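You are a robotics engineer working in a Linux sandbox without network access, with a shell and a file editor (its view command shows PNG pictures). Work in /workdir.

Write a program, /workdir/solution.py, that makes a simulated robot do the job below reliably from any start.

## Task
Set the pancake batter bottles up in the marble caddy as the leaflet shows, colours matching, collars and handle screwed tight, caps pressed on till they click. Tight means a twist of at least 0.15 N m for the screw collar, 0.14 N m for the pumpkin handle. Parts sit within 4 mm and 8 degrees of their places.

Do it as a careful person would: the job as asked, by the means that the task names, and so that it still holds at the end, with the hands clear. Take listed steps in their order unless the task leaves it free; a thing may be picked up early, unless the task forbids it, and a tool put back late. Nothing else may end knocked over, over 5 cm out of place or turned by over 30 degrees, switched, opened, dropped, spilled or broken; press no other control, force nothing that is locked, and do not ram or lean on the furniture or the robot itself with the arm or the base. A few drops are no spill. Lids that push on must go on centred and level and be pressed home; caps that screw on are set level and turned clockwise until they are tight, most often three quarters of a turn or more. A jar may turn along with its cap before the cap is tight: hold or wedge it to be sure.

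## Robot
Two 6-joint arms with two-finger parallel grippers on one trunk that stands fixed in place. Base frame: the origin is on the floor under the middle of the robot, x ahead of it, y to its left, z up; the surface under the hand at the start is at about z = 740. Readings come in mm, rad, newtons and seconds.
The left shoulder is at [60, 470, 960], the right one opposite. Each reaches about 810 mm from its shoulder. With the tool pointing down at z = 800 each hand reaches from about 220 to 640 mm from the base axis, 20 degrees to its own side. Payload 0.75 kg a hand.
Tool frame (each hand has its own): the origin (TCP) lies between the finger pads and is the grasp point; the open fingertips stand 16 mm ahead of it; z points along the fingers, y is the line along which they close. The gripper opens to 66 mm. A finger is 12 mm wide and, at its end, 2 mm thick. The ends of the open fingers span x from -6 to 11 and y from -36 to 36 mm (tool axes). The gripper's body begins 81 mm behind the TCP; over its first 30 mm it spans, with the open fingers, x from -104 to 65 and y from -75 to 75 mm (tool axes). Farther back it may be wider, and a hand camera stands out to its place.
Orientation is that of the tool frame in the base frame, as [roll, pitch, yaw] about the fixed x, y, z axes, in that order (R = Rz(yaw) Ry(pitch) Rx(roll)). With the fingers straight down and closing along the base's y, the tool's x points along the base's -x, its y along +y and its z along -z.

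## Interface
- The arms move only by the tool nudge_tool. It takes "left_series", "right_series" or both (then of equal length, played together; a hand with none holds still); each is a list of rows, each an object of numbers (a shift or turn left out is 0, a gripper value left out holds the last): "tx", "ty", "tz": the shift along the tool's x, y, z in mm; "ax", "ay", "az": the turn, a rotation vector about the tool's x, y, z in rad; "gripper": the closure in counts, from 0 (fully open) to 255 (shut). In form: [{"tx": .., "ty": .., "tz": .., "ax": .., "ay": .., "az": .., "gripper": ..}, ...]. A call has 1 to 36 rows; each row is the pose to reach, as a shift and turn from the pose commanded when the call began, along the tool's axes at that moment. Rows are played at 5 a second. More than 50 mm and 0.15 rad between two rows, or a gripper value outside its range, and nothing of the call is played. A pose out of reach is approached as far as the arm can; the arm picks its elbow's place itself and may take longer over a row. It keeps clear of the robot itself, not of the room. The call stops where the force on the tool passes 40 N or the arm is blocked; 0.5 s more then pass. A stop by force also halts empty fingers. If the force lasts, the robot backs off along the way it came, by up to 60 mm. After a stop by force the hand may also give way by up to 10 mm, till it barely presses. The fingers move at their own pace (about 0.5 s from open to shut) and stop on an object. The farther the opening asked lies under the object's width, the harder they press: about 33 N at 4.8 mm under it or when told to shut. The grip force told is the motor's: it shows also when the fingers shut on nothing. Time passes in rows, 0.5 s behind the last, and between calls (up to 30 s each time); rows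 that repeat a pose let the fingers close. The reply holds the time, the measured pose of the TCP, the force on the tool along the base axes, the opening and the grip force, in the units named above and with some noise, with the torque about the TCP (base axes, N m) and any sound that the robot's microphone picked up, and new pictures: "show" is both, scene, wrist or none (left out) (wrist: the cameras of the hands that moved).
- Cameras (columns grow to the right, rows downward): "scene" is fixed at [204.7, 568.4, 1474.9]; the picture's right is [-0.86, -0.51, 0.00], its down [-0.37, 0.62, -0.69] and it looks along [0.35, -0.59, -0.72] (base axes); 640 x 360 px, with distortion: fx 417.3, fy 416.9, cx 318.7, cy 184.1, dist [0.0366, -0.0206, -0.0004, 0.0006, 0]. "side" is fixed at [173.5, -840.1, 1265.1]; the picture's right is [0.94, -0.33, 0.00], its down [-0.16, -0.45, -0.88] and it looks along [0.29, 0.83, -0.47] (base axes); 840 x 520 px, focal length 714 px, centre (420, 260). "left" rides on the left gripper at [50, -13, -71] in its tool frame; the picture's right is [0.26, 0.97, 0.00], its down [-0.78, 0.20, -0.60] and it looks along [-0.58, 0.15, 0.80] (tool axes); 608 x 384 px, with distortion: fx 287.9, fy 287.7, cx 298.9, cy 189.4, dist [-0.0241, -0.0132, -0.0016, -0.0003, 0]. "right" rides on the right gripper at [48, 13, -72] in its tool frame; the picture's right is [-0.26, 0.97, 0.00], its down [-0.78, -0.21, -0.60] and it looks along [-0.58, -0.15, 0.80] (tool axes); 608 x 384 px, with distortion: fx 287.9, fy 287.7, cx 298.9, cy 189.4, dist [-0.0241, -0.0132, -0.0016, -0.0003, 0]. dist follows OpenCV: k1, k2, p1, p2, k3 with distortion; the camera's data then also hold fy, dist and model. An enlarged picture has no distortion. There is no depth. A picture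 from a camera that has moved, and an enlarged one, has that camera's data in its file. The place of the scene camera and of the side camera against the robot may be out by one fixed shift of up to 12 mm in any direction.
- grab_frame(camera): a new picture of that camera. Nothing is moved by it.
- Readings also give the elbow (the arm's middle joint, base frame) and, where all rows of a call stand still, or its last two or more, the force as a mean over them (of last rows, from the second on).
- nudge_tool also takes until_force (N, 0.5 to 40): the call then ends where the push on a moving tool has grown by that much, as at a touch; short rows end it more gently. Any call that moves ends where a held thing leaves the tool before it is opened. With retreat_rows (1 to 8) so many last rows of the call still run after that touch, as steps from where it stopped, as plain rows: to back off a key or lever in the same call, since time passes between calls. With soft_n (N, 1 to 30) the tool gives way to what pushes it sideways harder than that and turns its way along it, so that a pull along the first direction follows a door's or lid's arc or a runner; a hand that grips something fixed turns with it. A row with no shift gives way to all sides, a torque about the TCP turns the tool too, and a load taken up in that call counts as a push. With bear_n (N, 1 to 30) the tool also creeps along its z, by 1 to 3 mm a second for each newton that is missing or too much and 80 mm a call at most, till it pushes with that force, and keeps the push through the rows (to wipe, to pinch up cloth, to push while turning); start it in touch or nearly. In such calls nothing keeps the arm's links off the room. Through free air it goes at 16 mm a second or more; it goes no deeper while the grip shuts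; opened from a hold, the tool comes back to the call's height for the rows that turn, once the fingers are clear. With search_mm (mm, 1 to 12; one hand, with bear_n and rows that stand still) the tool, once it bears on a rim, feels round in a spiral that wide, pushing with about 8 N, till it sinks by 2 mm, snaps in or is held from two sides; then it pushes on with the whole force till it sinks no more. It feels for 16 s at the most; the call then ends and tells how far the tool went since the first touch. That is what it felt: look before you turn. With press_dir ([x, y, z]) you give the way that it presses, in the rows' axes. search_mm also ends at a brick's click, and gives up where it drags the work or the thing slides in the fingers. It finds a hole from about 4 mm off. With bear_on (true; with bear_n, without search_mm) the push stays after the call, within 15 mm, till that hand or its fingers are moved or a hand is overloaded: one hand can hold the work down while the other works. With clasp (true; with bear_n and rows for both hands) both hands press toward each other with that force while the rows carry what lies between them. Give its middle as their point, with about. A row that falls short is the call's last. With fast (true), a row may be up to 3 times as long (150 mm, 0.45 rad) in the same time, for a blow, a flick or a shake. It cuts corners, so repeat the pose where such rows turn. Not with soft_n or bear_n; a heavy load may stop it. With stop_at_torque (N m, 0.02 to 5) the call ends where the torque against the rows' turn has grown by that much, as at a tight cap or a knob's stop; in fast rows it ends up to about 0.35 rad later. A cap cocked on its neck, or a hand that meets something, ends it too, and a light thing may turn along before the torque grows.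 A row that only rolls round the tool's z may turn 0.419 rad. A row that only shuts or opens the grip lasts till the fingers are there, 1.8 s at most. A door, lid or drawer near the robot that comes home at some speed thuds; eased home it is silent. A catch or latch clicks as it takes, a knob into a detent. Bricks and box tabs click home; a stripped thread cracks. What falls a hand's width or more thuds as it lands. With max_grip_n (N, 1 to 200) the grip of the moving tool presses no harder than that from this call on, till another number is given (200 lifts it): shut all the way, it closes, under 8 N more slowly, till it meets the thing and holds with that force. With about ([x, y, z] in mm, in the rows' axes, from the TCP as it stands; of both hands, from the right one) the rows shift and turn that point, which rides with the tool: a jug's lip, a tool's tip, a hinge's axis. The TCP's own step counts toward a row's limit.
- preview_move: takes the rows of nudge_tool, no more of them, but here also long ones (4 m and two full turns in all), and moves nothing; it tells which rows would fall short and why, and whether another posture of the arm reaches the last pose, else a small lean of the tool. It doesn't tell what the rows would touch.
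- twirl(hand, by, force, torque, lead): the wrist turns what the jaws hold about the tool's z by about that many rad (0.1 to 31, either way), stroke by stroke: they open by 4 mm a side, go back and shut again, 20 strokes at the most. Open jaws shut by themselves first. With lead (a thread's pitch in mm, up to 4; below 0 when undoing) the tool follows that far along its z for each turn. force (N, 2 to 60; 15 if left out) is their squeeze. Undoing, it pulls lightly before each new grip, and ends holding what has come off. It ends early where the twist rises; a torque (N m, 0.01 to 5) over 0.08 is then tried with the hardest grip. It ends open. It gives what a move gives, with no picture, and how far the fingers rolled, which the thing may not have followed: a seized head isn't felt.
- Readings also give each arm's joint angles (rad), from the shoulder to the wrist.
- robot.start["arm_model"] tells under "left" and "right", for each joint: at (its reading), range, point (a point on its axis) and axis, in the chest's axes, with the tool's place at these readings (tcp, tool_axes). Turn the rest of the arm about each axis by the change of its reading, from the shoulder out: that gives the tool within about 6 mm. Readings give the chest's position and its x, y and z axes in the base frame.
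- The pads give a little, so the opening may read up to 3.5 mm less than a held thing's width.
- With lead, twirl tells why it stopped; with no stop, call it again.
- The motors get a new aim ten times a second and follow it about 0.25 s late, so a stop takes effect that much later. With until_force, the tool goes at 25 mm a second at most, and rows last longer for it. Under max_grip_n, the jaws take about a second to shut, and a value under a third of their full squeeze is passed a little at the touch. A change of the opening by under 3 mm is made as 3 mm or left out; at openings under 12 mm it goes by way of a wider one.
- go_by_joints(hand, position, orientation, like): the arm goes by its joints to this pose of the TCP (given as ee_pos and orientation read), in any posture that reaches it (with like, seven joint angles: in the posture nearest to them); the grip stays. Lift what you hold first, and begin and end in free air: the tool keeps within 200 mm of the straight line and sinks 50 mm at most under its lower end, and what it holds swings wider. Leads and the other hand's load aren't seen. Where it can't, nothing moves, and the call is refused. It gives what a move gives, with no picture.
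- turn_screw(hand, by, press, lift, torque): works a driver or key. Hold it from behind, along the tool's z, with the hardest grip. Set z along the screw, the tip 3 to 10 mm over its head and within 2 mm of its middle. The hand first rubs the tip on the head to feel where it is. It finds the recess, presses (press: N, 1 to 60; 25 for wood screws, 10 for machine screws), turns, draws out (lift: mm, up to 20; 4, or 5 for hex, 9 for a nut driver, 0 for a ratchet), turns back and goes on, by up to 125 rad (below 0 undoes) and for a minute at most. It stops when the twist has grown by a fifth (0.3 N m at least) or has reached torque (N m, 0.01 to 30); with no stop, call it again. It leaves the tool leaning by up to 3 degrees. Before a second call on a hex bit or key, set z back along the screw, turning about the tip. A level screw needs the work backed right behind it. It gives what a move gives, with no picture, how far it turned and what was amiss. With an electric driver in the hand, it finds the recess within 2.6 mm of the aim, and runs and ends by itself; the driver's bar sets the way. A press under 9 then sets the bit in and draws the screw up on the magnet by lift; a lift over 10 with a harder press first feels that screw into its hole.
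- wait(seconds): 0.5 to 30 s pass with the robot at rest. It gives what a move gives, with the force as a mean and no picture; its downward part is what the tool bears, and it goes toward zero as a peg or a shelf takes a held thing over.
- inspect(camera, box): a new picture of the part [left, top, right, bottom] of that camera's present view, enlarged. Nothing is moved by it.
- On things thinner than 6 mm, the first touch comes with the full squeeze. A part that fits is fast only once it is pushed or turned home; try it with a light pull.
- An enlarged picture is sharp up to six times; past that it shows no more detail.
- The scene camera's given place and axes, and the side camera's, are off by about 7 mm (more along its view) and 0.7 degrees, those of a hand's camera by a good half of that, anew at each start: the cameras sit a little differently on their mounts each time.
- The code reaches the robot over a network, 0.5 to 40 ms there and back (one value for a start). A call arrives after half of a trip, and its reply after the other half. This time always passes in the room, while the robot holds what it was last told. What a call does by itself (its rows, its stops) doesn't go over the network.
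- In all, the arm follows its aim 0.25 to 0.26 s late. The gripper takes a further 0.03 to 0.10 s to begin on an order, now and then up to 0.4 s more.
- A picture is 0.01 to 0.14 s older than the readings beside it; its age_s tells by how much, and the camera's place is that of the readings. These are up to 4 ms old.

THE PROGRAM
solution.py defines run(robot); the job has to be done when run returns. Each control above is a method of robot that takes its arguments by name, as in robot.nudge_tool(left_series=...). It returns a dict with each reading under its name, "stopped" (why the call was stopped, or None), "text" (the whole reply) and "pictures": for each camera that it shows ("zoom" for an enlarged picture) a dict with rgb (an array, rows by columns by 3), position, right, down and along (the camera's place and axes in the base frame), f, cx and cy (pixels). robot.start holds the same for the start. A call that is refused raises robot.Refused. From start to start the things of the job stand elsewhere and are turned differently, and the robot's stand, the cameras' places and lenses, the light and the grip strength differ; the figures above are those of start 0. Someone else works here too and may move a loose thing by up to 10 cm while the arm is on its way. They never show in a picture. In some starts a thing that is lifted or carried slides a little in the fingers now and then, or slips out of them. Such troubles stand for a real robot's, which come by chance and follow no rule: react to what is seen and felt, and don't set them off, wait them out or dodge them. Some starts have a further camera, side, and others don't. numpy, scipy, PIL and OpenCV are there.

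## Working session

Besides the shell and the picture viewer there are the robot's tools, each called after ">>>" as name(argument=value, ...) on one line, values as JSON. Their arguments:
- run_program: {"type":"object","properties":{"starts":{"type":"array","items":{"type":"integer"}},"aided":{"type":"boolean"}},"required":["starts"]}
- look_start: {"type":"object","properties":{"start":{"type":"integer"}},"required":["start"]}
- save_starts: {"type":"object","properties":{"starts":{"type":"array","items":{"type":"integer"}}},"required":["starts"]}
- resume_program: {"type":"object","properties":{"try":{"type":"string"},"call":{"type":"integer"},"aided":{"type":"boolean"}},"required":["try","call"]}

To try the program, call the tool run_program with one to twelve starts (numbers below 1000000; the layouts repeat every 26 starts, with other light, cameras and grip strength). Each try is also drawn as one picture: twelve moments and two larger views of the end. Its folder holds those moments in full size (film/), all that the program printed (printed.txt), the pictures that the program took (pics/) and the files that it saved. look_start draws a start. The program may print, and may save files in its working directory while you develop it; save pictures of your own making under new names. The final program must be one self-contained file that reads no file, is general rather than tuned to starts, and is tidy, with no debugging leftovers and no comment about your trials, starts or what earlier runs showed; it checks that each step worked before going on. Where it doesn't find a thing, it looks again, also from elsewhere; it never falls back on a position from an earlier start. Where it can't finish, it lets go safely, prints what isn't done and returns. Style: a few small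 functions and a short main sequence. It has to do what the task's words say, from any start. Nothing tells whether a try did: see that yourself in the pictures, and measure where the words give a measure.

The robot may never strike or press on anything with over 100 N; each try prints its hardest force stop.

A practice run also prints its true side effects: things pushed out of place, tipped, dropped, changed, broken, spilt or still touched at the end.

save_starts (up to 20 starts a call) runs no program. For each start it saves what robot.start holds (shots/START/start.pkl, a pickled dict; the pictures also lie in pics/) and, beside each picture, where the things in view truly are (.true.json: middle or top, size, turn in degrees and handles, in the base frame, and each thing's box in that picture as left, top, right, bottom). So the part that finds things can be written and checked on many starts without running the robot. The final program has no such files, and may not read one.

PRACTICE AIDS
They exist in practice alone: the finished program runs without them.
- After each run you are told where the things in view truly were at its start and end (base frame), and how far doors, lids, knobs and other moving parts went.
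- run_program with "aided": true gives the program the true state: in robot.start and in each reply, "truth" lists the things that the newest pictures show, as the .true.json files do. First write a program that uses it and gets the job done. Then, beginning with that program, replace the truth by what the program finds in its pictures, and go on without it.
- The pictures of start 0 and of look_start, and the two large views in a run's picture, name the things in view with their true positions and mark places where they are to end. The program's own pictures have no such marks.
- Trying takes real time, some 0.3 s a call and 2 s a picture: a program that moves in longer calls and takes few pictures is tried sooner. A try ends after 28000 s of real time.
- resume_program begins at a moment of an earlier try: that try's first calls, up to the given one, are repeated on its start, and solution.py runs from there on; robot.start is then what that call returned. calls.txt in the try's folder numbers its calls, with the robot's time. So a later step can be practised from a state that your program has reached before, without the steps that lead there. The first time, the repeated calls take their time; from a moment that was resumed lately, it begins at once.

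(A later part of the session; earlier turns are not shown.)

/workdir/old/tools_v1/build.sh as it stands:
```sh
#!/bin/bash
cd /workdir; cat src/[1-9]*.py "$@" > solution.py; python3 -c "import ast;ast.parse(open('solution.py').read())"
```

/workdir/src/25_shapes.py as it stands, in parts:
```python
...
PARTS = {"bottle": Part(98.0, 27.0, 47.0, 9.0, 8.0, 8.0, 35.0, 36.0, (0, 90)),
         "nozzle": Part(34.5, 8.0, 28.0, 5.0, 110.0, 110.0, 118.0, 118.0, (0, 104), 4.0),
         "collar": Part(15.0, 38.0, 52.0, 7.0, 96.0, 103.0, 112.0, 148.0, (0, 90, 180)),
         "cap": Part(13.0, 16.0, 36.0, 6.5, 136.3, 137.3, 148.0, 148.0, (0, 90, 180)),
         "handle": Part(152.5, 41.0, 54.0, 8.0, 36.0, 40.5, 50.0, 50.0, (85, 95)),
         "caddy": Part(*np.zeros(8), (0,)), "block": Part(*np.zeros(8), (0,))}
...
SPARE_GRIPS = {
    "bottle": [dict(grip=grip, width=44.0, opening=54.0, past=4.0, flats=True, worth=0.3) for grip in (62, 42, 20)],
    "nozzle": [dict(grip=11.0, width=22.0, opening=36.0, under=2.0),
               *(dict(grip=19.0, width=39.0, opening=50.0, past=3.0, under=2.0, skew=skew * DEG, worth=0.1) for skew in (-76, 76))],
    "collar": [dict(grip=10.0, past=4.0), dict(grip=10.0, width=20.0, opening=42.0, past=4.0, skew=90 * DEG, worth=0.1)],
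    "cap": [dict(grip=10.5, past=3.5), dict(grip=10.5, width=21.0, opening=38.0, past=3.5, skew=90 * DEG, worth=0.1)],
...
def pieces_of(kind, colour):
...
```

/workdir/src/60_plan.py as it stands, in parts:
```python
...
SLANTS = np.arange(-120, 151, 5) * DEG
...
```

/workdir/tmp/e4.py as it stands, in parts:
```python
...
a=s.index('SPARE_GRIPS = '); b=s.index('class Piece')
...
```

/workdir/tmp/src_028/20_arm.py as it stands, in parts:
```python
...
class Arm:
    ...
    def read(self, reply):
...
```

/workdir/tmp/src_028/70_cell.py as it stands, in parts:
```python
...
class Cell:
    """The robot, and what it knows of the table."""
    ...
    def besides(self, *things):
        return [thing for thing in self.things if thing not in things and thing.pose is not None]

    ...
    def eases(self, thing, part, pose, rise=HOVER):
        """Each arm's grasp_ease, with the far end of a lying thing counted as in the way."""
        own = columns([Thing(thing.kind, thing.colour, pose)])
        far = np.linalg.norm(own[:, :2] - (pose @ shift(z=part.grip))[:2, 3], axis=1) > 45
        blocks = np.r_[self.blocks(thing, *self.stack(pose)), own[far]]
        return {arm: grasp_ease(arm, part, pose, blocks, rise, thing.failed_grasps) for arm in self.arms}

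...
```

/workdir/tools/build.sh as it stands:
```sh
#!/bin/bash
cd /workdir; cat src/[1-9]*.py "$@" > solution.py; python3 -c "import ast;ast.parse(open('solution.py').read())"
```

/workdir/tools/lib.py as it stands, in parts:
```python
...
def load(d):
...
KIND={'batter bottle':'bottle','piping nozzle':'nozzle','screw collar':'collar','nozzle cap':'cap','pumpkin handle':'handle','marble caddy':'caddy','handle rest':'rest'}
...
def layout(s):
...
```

```bash
cd /workdir && mv src src_new && cp -r tmp/src_028 src && (python3 tools/fake.py 5 & python3 tools/fake.py 15; wait); grep -A4 relay tmp/fake5/log.txt tmp/fake15/log.txt | cut -c1-200; rm -r src; mv src_new src; cat tools/lib.py
```

```text
Trouble: no way to take up the green bottle.
Trouble: no way to take up the green bottle.
Trouble: no way to take up the green bottle.
Trouble: no way to take up the green bottle.
Trouble: no way to take up the green bottle.
Trouble: no way to take up the green bottle.
Not done: the green bottle.
Not done: the orange bottle.
Not done: the purple nozzle.
Not done: the green nozzle.
Not done: the orange nozzle.
Not done: the orange collar.
Not done: the green collar.
Not done: the purple collar.
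Not done: the purple cap.
Not done: the green cap.
Not done: the orange cap.
Not done: the pumpkin handle.
5 t 80 cpu 32 {'relay': 6, 'FAILED': 6, 'LIMIT': 0, 'NEAR': 0}
The orange collar is tight at 0.30 N m.
The green collar is tight at 0.30 N m.
Trouble: no way to take up the purple collar.
Trouble: no way to take up the purple collar.
Trouble: no way to take up the purple collar.
Trouble: no way to take up the purple collar.
Trouble: no way to take up the purple collar.
Trouble: no way to take up the purple collar.
Not done: the purple collar.
Not done: the purple cap.
Not done: the green cap.
Not done: the orange cap.
Not done: the pumpkin handle.
15 t 444 cpu 43 {'relay': 6, 'FAILED': 6, 'LIMIT': 0, 'NEAR': 0}
tmp/fake5/log.txt:  relay #52 t68 green bottle
tmp/fake5/log.txt-   FAILED Failed('no way to take up the green bottle')
tmp/fake5/log.txt- withdraw #52 t68
tmp/fake5/log.txt- look_again #55 t73
tmp/fake5/log.txt- set_up #55 t73 green bottle green
tmp/fake5/log.txt:  relay #55 t73 green bottle
tmp/fake5/log.txt-   FAILED Failed('no way to take up the green bottle')
tmp/fake5/log.txt- withdraw #55 t73
tmp/fake5/log.txt- look_again #57 t74
tmp/fake5/log.txt- set_up #57 t74 green bottle green
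tmp/fake5/log.txt:  relay #57 t74 green bottle
tmp/fake5/log.txt-   FAILED Failed('no way to take up the green bottle')
tmp/fake5/log.txt- withdraw #57 t74
tmp/fake5/log.txt- look_again #59 t76
tmp/fake5/log.txt- set_up #59 t76 green bottle green
tmp/fake5/log.txt:  relay #59 t76 green bottle
tmp/fake5/log.txt-   FAILED Failed('no way to take up the green bottle')
tmp/fake5/log.txt- withdraw #59 t76
tmp/fake5/log.txt- look_again #61 t77
tmp/fake5/log.txt- set_up #61 t77 green bottle green
tmp/fake5/log.txt:  relay #61 t77 green bottle
tmp/fake5/log.txt-   FAILED Failed('no way to take up the green bottle')
tmp/fake5/log.txt- withdraw #61 t77
tmp/fake5/log.txt- look_again #63 t79
tmp/fake5/log.txt- set_up #63 t79 green bottle green
tmp/fake5/log.txt:  relay #63 t79 green bottle
tmp/fake5/log.txt-   FAILED Failed('no way to take up the green bottle')
tmp/fake5/log.txt- withdraw #63 t79
tmp/fake5/log.txt- == saved c0065_end t 80 cpu 32
--
tmp/fake15/log.txt:  relay #372 t432 purple collar
tmp/fake15/log.txt-   FAILED Failed('no way to take up the purple collar')
tmp/fake15/log.txt- withdraw #372 t432
tmp/fake15/log.txt- look_again #375 t437
tmp/fake15/log.txt- set_up #375 t437 purple collar purple
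tmp/fake15/log.txt:  relay #375 t437 purple collar
tmp/fake15/log.txt-   FAILED Failed('no way to take up the purple collar')
tmp/fake15/log.txt- withdraw #375 t437
tmp/fake15/log.txt- look_again #377 t438
tmp/fake15/log.txt- set_up #377 t438 purple collar purple
tmp/fake15/log.txt:  relay #377 t438 purple collar
tmp/fake15/log.txt-   FAILED Failed('no way to take up the purple collar')
tmp/fake15/log.txt- withdraw #377 t438
tmp/fake15/log.txt- look_again #379 t440
tmp/fake15/log.txt- set_up #379 t440 purple collar purple
tmp/fake15/log.txt:  relay #379 t440 purple collar
tmp/fake15/log.txt-   FAILED Failed('no way to take up the purple collar')
tmp/fake15/log.txt- withdraw #379 t440
tmp/fake15/log.txt- look_again #381 t441
tmp/fake15/log.txt- set_up #381 t441 purple collar purple
tmp/fake15/log.txt:  relay #381 t441 purple collar
tmp/fake15/log.txt-   FAILED Failed('no way to take up the purple collar')
tmp/fake15/log.txt- withdraw #381 t441
tmp/fake15/log.txt- look_again #383 t443
tmp/fake15/log.txt- set_up #383 t443 purple collar purple
tmp/fake15/log.txt:  relay #383 t443 purple collar
tmp/fake15/log.txt-   FAILED Failed('no way to take up the purple collar')
tmp/fake15/log.txt- withdraw #383 t443
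tmp/fake15/log.txt- == saved c0385_end t 444 cpu 43
import pickle,sys,glob,time,os
exec(''.join(open(f).read() for f in sorted(glob.glob('/workdir/src/[1-9]*.py'))))
np.set_printoptions(precision=2, suppress=True, linewidth=170)
class R: pass
def load(d):
    start,log,z=pickle.load(open(d+'/log.pkl','rb')); r=R(); r.start=start
    arms=[Arm(r,'left'),Arm(r,'right')]; views=[]
    for rep in [start]+log:
        for a in arms: a.read(rep)
        views+=[View(a,rep['pictures'][a.name],arms) for a in arms]
    zs=[View(a,p,arms) for a,p in zip(arms,z)]
    if os.path.exists(d+'/cal.pkl'):
        for a,(zz,m) in zip(arms,pickle.load(open(d+'/cal.pkl','rb'))): a.zero,a.mount=zz,m
        for v in views+zs: v.place()
    truth={}
    for rep in [start]+log:
        for t in rep['truth']: truth[(t['name'],tuple(t['centre']))]=t
    return arms,views,zs,list(truth.values())

def draw(view,things,others=(),off=(0,0),gamma=0.8,up=1):
    im=cv2.resize((255*(view.rgb/255.)**gamma).astype(np.uint8),None,fx=up,fy=up,interpolation=cv2.INTER_CUBIC)
    for t in things:
        p,n,_=outline(t,view,[o for o in (*things,*others) if o is not t])
        for u in (view.project(p)+.5)*up-.5: cv2.circle(im,tuple((u*16).astype(int)),10,(255,0,0),-1,cv2.LINE_AA,4)
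    return im
def mont(ims,cols,f='tmp/m.png'):
    ims=list(ims)+[ims[0]*0]*(-len(ims)%cols)
    cv2.imwrite(f,np.vstack([np.hstack(ims[i:i+cols]) for i in range(0,len(ims),cols)])[...,::-1])
KIND={'batter bottle':'bottle','piping nozzle':'nozzle','screw collar':'collar','nozzle cap':'cap','pumpkin handle':'handle','marble caddy':'caddy','handle rest':'rest'}
import json
def layout(s):
    T={}
    fs=sorted(glob.glob(f'/workdir/shots/{s}/pics/*.true.json'),key=lambda f:-sum(t['name'] in KIND for t in json.load(open(f))['things']))
    for f in fs:
        for t in json.load(open(f))['things']: T[(t['name'],tuple(t['centre']))]=t
    things=[]; cols={k:['orange','green','purple'] for k in('bottle','collar','cap')}; blocks=[]
    c=[t for t in T.values() if t['name']=='marble caddy'][0]['centre']
    for t in T.values():
        k=KIND.get(t['name'])
        if k in(None,'rest'): continue
        P=shift(*t['centre'][:2],740)@turn(2,0 if k=='caddy' else t['yaw']*DEG)
        if k=='handle': P=shift(*t['centre'])@turn(2,(t['yaw']-90)*DEG)@turn(1,t['tilt']*DEG)@shift(z=-87.5)
        things.append(Thing(k,cols[k].pop(0) if k in cols else None,P))
    things.append(Thing('block',None,shift(c[0]+110+35*(s==8),c[1]+300+40*(s==8),740)))
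    L=[t for t in T.values() if t['name']=='leaflet' and abs(t['centre'][1]-c[1])<200]
    P=shift(*L[0]['centre'][:2])@turn(2,(L[0]['yaw']+90)*DEG) if L else shift(c[0]+248,c[1]-38)
    for y in np.linspace(-200,200,21):
        for h in np.linspace(20,265,10): blocks.append((*carry(P,np.array([[-96+h*.57,y,0]]))[0,:2],14,740+h))
    for x in np.arange(-110,130,27):
        for y in np.arange(470,620,27): blocks.append((c[0]+x,c[1]+y,15,845 if x>-70 else 785))
    r=R(); r.start=pickle.load(open(f'/workdir/shots/{s}/start.pkl','rb'))
    return [Arm(r,'left'),Arm(r,'right')],things,np.array(blocks)
```

```bash
cd /workdir && cat > tmp/mg.py <<'E'
exec(open('/workdir/tools/lib.py').read())
for s in (5,15):
    arms,things,blocks=layout(s)
    print(s)
    for t in things: print(' ',t,t.pose[:3,3].round())
    T={}
    for f in glob.glob(f'/workdir/shots/{s}/pics/*.true.json'):
        for t in json.load(open(f))['things']: T[(t['name'],tuple(t['centre']))]=t
    for t in T.values():
        if t['name'] not in KIND or t['name']=='handle rest': print('   other',t['name'],t['centre'],t.get('size'),t.get('yaw'))
E
python3 tmp/mg.py; ls runs | grep -E "start(5|15|57|119)$"; ls shots/5/pics
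```

```text
5
  orange bottle [472. 301. 740.]
  nozzle [ 524. -129.  740.]
  green bottle [758. 290. 740.]
  nozzle [ 460. -179.  740.]
  purple bottle [566. 297. 740.]
  nozzle [303.  13. 740.]
  orange collar [ 586. -237.  740.]
  orange cap [503. -36. 740.]
  green collar [ 363. -115.  740.]
  green cap [586. -83. 740.]
  purple collar [380. 136. 740.]
  purple cap [480. -76. 740.]
  handle [756. 515. 747.]
  caddy [540.  90. 740.]
  block [650. 390. 740.]
   other sugar pumpkin [430.0, 540.0, 769.0] [32.0, 32.0, 45.0] -90.0
   other handle rest [650.0, 390.0, 760.0] [64.0, 64.0, 40.0] -90.0
15
  orange bottle [726. 286. 740.]
  nozzle [ 345. -335.  740.]
  green bottle [484. 109. 740.]
  nozzle [ 474. -267.  740.]
  purple bottle [ 376. -100.  740.]
  nozzle [ 496. -375.  740.]
  orange collar [ 327. -234.  740.]
  orange cap [ 359. -484.  740.]
  green collar [ 417. -322.  740.]
  green cap [ 405. -173.  740.]
  purple collar [ 716. -348.  740.]
  purple cap [ 432. -450.  740.]
  handle [513. 180. 747.]
  caddy [ 540. -110.  740.]
  block [650. 190. 740.]
   other sugar pumpkin [430.0, 340.0, 769.0] [32.0, 32.0, 45.0] -90.0
   other handle rest [650.0, 190.0, 760.0] [64.0, 64.0, 40.0] -90.0
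005_start15
010_start5
020_start5
021_start15
026_start57
029_start119
000_left.json
000_left.png
000_left.true.json
000_right.json
000_right.png
000_right.true.json
000_scene.json
000_scene.png
000_scene.true.json
000_side.json
000_side.png
000_side.true.json
```

```bash
cd /workdir && cat >> tmp/mg.py <<'E'
print()
for s,kind,col in ((5,'bottle','green'),(15,'collar','purple')):
    arms,things,blocks=layout(s)
    cell=Cell.__new__(Cell); cell.arms,cell.things,cell.clutter=arms,things,blocks; cell.caddy=[t for t in things if t.kind=='caddy'][0]
    t=[t for t in things if (t.kind,t.colour)==(kind,col)][0]
    for name,cl in (('fake clutter',blocks),('none',blocks[:0])):
        cell.clutter=cl
        for g in [t.part,*(t.part._replace(**c) for c in SPARE_GRIPS[kind])]:
            e=cell.eases(t,g,t.pose)
            print(s,name,g.grip,round(g.skew,1),{a.name:(round(float(v.max()),2),np.degrees(SLANTS[np.unravel_index(v.argmax(),v.shape)[0]]).round()) for a,v in e.items()})
E
python3 tmp/mg.py | tail -16; grep -n -A12 "relay" runs/026_start57/log.txt | cut -c1-170 | head -40; cat runs/029_start119/printed.txt | head -20
```

```text
   other handle rest [650.0, 190.0, 760.0] [64.0, 64.0, 40.0] -90.0

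5 fake clutter 98.0 0.0 {'left': (-0.25, np.float64(70.0)), 'right': (-9.0, np.float64(-120.0))}
5 fake clutter 62 0.0 {'left': (-1.1, np.float64(-45.0)), 'right': (-9.0, np.float64(-120.0))}
5 fake clutter 42 0.0 {'left': (-1.13, np.float64(45.0)), 'right': (-9.0, np.float64(-120.0))}
5 fake clutter 20 0.0 {'left': (-1.15, np.float64(60.0)), 'right': (-9.0, np.float64(-120.0))}
5 none 98.0 0.0 {'left': (0.73, np.float64(50.0)), 'right': (-9.0, np.float64(-120.0))}
5 none 62 0.0 {'left': (0.43, np.float64(55.0)), 'right': (-9.0, np.float64(-120.0))}
5 none 42 0.0 {'left': (0.27, np.float64(60.0)), 'right': (-9.0, np.float64(-120.0))}
5 none 20 0.0 {'left': (0.06, np.float64(55.0)), 'right': (-9.0, np.float64(-120.0))}
15 fake clutter 15.0 0.0 {'left': (-9.0, np.float64(-120.0)), 'right': (-0.81, np.float64(50.0))}
15 fake clutter 10.0 0.0 {'left': (-9.0, np.float64(-120.0)), 'right': (-0.85, np.float64(50.0))}
15 fake clutter 10.0 1.6 {'left': (-9.0, np.float64(-120.0)), 'right': (-9.0, np.float64(-120.0))}
15 none 15.0 0.0 {'left': (-9.0, np.float64(-120.0)), 'right': (0.75, np.float64(40.0))}
15 none 10.0 0.0 {'left': (-9.0, np.float64(-120.0)), 'right': (0.74, np.float64(35.0))}
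15 none 10.0 1.6 {'left': (-9.0, np.float64(-120.0)), 'right': (-9.0, np.float64(-120.0))}
445:  relay #736 t1291 handle
446-   pick #736 t1291 left handle [ -9.  -5. 104.]
447-    fit handle 0.66 pivot [ 2.77 -0.78 -0.56] turn [ 1.63  1.41 -1.78]  v0740_handle
448-    settle 1 [ 1.09 -0.51  3.12] [-0.1 -0.   0.2]
449-    settle 4 [ 0.48 -0.04  0.93] [-0.   0.2  0.2]
450-      grip [739.8 407.  765.1] F [-0.7  0.4  1. ] T [0.   0.03 0.01] 0.01 w 15.5 6.7
451-      grip [740.4 407.3 764.9] F [ 1.8 -0.1  1.4] T [-0.07  0.05 -0.01] 0.03 w 14.9 26.0
452-   way [left ease 0.17 slant 80 h 30>0]
453-   set_down #750 t1342 left [233.  -7. 748.]
454-    swing 2.0
455-    fit handle 0.42 pivot [-1.61  1.38 -1.47] turn [ 0.36 -0.14  0.  ]  v0754_handle
456-    settle 1 [ 1.56 -1.07  0.86] [-0.4 -0.7 -0.2]
457-    let_go #756 t1356 left handle
Trouble: the orange collar is not where it was.
The orange collar is tight at 0.28 N m.
The green collar is tight at 0.29 N m.
The purple collar is tight at 0.29 N m.
The handle is tight at 0.32 N m.
```

View /workdir/shots/15/pics/000_scene.png

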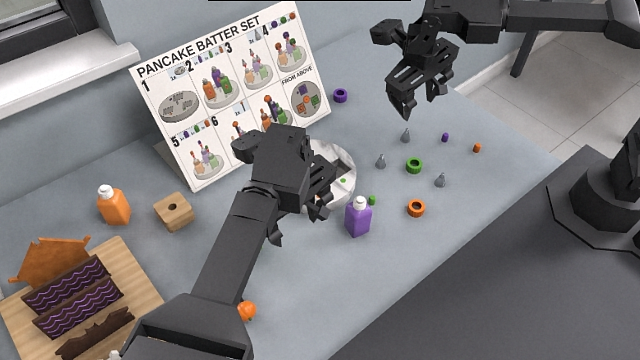

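```bash
cd /workdir && grep -A1 -E "set_up .* green bottle" runs/026_start57/log.txt runs/020_start5/log.txt | cut -c1-150; grep -E "way" runs/026_start57/log.txt | head -3; grep -E "^ *way" runs/020_start5/log.txt | head -3; echo; grep -E "^ *way|set_up" runs/021_start15/log.txt | cut -c1-100; ls runs/021_start15 | grep -v "^v" | head -30; ls runs/026_start57 | grep -v "^v" | head -30
```

```text
runs/026_start57/log.txt: set_up #61 t142 green bottle green
runs/026_start57/log.txt-  pick #61 t142 left green bottle [ -3.   1. 104.]
--
runs/020_start5/log.txt: set_up #61 t155 green bottle green
runs/020_start5/log.txt-  pick #61 t155 left green bottle [ -4.   1. 104.]
  way [left ease 1.06 slant 30 h 55>325]
  way [left ease 0.69 slant 45 h 340>340]
  way [left ease 1.12 slant 20 h 220>310]
  way [left ease 1.06 slant 30 h 325>325]
  way [left ease 0.79 slant 50 h 345>345]
  way [left ease 1.12 slant 20 h 225>315]

 set_up #13 t32 handle
  way [left ease 0.30 slant 60 h 355>310]
c0013_handle_None.key
c0013_handle_None.pkl
c0185_end.key
c0185_end.pkl
calls.txt
film
film.png
log.txt
printed.txt
solution.py
survey0013.dat
texts.txt
c0015_bottle_purple.key
c0015_bottle_purple.pkl
c0061_bottle_green.key
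c0061_bottle_green.pkl
c0103_bottle_orange.key
c0103_bottle_orange.pkl
c0151_nozzle_purple.key
c0151_nozzle_purple.pkl
c0194_nozzle_green.key
c0194_nozzle_green.pkl
c0239_nozzle_orange.key
c0239_nozzle_orange.pkl
c0284_collar_orange.key
c0284_collar_orange.pkl
c0383_collar_green.key
c0383_collar_green.pkl
c0480_collar_purple.key
c0480_collar_purple.pkl
c0578_cap_purple.key
c0578_cap_purple.pkl
c0634_cap_green.key
c0634_cap_green.pkl
c0687_cap_orange.key
c0687_cap_orange.pkl
c0736_handle_None.key
c0736_handle_None.pkl
c0890_end.key
c0890_end.pkl
calls.txt
film
```

```bash
cd /workdir && cat > tmp/mg2.py <<'E'
exec(open('/workdir/tools/lib.py').read())
import types
_m=sys.modules['devmod']=types.ModuleType('devmod')
class OldPart(tuple):
    def __new__(c,*a): return tuple.__new__(c,a)
for _c in(Cell,Arm,Thing,Piece,View): setattr(_m,_c.__name__,_c)
_m.Part=OldPart
for f in sys.argv[1:]:
    cell,st,n=pickle.load(open(f,'rb'))
    out=[]
    for t in cell.things: t.pieces=pieces_of(t.kind,t.colour); t.part=PARTS[t.kind]; t.failed_grasps=[]
    for t in cell.besides():
        if t.kind in('caddy','block','handle'): continue
        e=max(v.max() for v in cell.eases(t,t.part,t.pose).values())
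        if e<0.7: out.append(f'{t} {t.pose[:2,3].round()} {e:.2f}')
    print(f.split('/')[1],len(cell.clutter),out)
E
python3 tmp/mg2.py runs/021_start*/c00[01]*.pkl runs/022_start*/c00[01]*.pkl runs/026_start*/c00[01]*.pkl
```

```text
021_start0 591 ['green cap [ 649. -140.] 0.69']
021_start1 437 ['purple collar [ 693. -202.] 0.59']
021_start15 990 []
021_start24 535 ['nozzle [651. -67.] 0.46']
021_start7 591 []
021_start8 630 []
022_start27 431 ['purple collar [ 692. -201.] 0.60']
022_start29 535 ['orange collar [ 684. -174.] 0.52']
022_start34 517 []
022_start36 717 []
022_start39 462 ['purple collar [ 707. -205.] 0.44', 'purple cap [661. -54.] 0.05']
022_start46 643 []
022_start48 426 []
022_start50 402 ['nozzle [651. -67.] 0.46']
026_start52 587 ['green cap [ 650. -140.] 0.70']
026_start54 706 []
026_start56 675 []
026_start57 528 []
026_start58 627 ['orange cap [ 727. -335.] 0.66']
026_start59 661 []
026_start61 500 []
026_start63 738 []
```

```bash
cd /workdir && cat src/50_fit.py; cat runs/029_start121/printed.txt; cat runs/029_start118/printed.txt
```

```text
# ---------------------------------------------------------------- fitting shapes to pictures

LEAST_SCORE = 0.25


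def outline(thing, view, others=(), spacing=1.5):
    """The thing's edges as the view would show them: points, their outward normals in the picture, and tones."""
    found, solids = [], solids_of([thing, *others])
    for piece in thing.pieces:
        corners = carry(thing.pose, piece.points)
        pixels = view.project(corners)
        ring = cv2.convexHull(pixels.astype(np.float32), returnPoints=False)[:, 0]
        corners, sides = corners[np.r_[ring, ring[0]]], np.diff(pixels[np.r_[ring, ring[0]]], axis=0)
        way = np.r_[0, np.cumsum(np.linalg.norm(sides, axis=1) + 1e-6)]
        stops = np.arange(0.1, way[-1], max(spacing * view.scale(corners[0]), way[-1] / 100, 2))
        points = np.stack([np.interp(stops, way, c) for c in corners.T], 1)
        normals = unit(sides[np.searchsorted(way, stops) - 1] + 1e-9) @ [[0, -1], [1, 0]]
        on_top = piece.flat and piece.middle[2] > 1
        found.append(np.c_[points, normals, np.tile((*TONES.get(piece.tone, (0, 0, 0)), on_top), (len(stops), 1))])
    found = np.concatenate(found)
    lifted = found[:, :3] + 2 * found[:, 8:] * thing.pose[:3, 2]
    return np.split(found[view.shows(lifted, solids), :8], [3, 5], axis=1)


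def contrast(picture, pixels, normals, tones):
    """How clearly an edge with these normals, and this tone inside it, runs through the pixels."""
    def rise(way):
        inner, outer = (np.add(pixels, side * way, dtype=np.float32) for side in (-0.7, 0.7))
        return cv2.remap(picture, inner, None, cv2.INTER_LINEAR) - cv2.remap(picture, outer, None, cv2.INTER_LINEAR)

    across, along, tones = rise(normals), rise(normals @ [[0, 1], [-1, 0]]), tones.astype(np.float32)
    return np.where(tones.any(-1), dot(across, tones) - 0.5 * np.abs(dot(along, tones)),
                    (np.sqrt(dot(across, across)) - np.sqrt(dot(along, along))) / 1.7)


def slopes(thing, view, points):
    """How the points' pixels move with each of the six steps of the thing's pose."""
    axes = np.eye(3)[:, None]
    moves = np.concatenate([axes + 0 * points, np.cross(axes, points - thing.pivot)])
    return np.moveaxis(view.project(points + 1e-3 * moves) - view.project(points), 0, -1) / 1e-3


def agreement(thing, views, others=(), steps=np.zeros((1, 6)), blur=0.5):
    """How much of the thing's outline the views bear out, for each small step of its pose."""
    total, count = np.zeros(len(steps)), 15
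    for view in views:
        points, normals, tones = outline(thing, view, others, 3.0)
        if len(points) > 3:
            width = max(blur * view.scale(points[0]), 0.8)
            pixels = view.project(points) + (slopes(thing, view, points) @ steps.T).transpose(2, 0, 1)
            total += np.tanh(contrast(view.blurred(width), pixels, normals, tones) * width / 6).sum(1)
            count += len(points)
    return total / count


def search(thing, views, doubt, others=()):
    """Tries many poses within the doubt, ever more finely, and keeps the one that agrees best."""
    draws = np.random.default_rng(0).normal(size=(4, 1000, 6))
    draws[:, 0] = 0
    for draw, share in zip(draws, (1.0, 0.6, 0.3, 0.15)):
        steps = draw * share * doubt
        scores = agreement(thing, views, others, steps, max(0.3 * share * max(doubt[:3]), 0.4))
        thing.step(steps[np.argmax(scores - 0.005 * (draw ** 2).sum(1))])


def edges_near(view, pixels, normals, tones, near):
    """How far along its normal each pixel lies from an edge, and how clear that edge is."""
    scan, width = np.linspace(-2.5, 2.5, 21) * near, max(near / 3, 0.8)
    edge = contrast(view.blurred(width), pixels + scan[:, None, None] * normals, normals, tones) * width
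    peak = (edge[1:-1] > edge[:-2]) & (edge[1:-1] >= edge[2:])
    clear = peak * np.tanh(edge[1:-1].clip(0) / 10) * np.exp(-0.5 * (scan[1:-1, None] / near) ** 2)
    best, each = clear.argmax(0), np.arange(len(pixels))
    low, top, high = (edge[best + i, each] for i in range(3))
    fine = np.clip((high - low) / np.maximum(4 * top - 2 * low - 2 * high, 1e-6), -1, 1)
    return scan[best + 1] + (scan[1] - scan[0]) * fine, clear[best, each]


def refine(thing, views, doubt, others=()):
    """Moves the thing's outline onto the edges nearby."""
    moved, prior = np.zeros(6), np.maximum(doubt, 1e-5) ** -2.0
    for reach in (1.2, 0.8, 0.5, 0.35, 0.3):
        normal, pull = np.diag(prior), -moved * prior
        for view in views:
            points, normals, tones = outline(thing, view, others)
            if len(points) > 3:
                scale = view.scale(points[0])
                miss, clear = edges_near(view, view.project(points), normals, tones, max(reach * scale, 0.8))
                rows = np.einsum("ni,nij->nj", normals, slopes(thing, view, points))
                weight = clear / (1 + (0.4 * scale) ** 2)
                normal, pull = normal + rows.T * weight @ rows, pull + rows.T @ (weight * miss)
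        step = np.linalg.solve(normal, pull)
        moved += step
        thing.step(step)


def fit(thing, views, doubt, others=()):
    """Fits the thing's pose to the views; doubt holds how far it may be off in each of the six steps."""
    search(thing, views, np.array(doubt), others)
    refine(thing, views, np.array(doubt), others)
    return agreement(thing, views, others)[0]


def swing(thing, views, axis, others):
    """Turns a held thing about the line of closing, as it may have swung in the fingers, to agree best with the views."""
    draws = np.random.default_rng(0).normal(size=(60, 6)) * (2, 2, 2, 0.01, 0.01, 0.01)
    tried, pose, pivot = [], thing.pose, thing.pivot
    for angle in np.arange(-40, 41, 1.5) * DEG:
        thing.pose = about(pivot, as_pose(np.r_[0, 0, 0, angle * axis])) @ pose
        tried.append((agreement(thing, views, others, draws, 1.0).max() - 0.1 * abs(angle), thing.pose))
    thing.pose = max(tried, key=lambda pair: pair[0])[1]


def register(view, landmark, others):
    """Shifts the view's camera so that it shows the landmark where it is known to be, if it shows enough of it."""
    known = landmark.pose
    if len(outline(landmark, view, others, 3.0)[0]) < 30:
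        return
    if fit(landmark, [view], (2, 2, 1.5, 0, 0, 0), others) < LEAST_SCORE:
        raise Failed(f"the {landmark} is not where it was")
    view.drift = (known - landmark.pose)[:3, 3]
    view.place()


Trouble: the left arm was stopped: stopped in row 16 (left hand): the held thing left the tool; the commanded pose is now the measured one.
Trouble: no way to take up the purple bottle.
Trouble: no way to take up the purple bottle.
Trouble: no way to take up the purple bottle.
Trouble: no way to take up the purple bottle.
Trouble: no way to take up the purple bottle.
Not done: the purple bottle.
Not done: the green bottle.
Not done: the orange bottle.
Not done: the purple nozzle.
Not done: the green nozzle.
Not done: the orange nozzle.
Not done: the orange collar.
Not done: the green collar.
Not done: the purple collar.
Not done: the purple cap.
Not done: the green cap.
Not done: the orange cap.
Not done: the pumpkin handle.
Trouble: the left arm was stopped: stopped in row 4 (left hand): the held thing left the tool; the commanded pose is now the measured one.
The orange collar is tight at 0.43 N m.
Trouble: the right arm was stopped: stopped in row 5 (right hand): the held thing left the tool; the commanded pose is now the measured one.
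The green collar is tight at 0.36 N m.
The purple collar is tight at 0.32 N m.
Trouble: the right arm was stopped: stopped in row 9 (right hand): the held thing left the tool; the commanded pose is now the measured one.
The handle is tight at 0.30 N m.
```

```bash
cd /workdir && tools/build.sh && cp solution.py tmp/sol_031.py && rm -rf tmp/src_031 && cp -r src tmp/src_031; grep -n -E "open\(|pickle|truth|import" solution.py; wc solution.py
```

```text
11:import functools
12:import itertools
13:import re
14:from collections import namedtuple
16:import cv2
17:import numpy as np
18:from scipy.ndimage import gaussian_filter, maximum_filter
19:from scipy.spatial import ConvexHull, cKDTree
20:from scipy.spatial.transform import Rotation
 1539  9451 75456 solution.py
```

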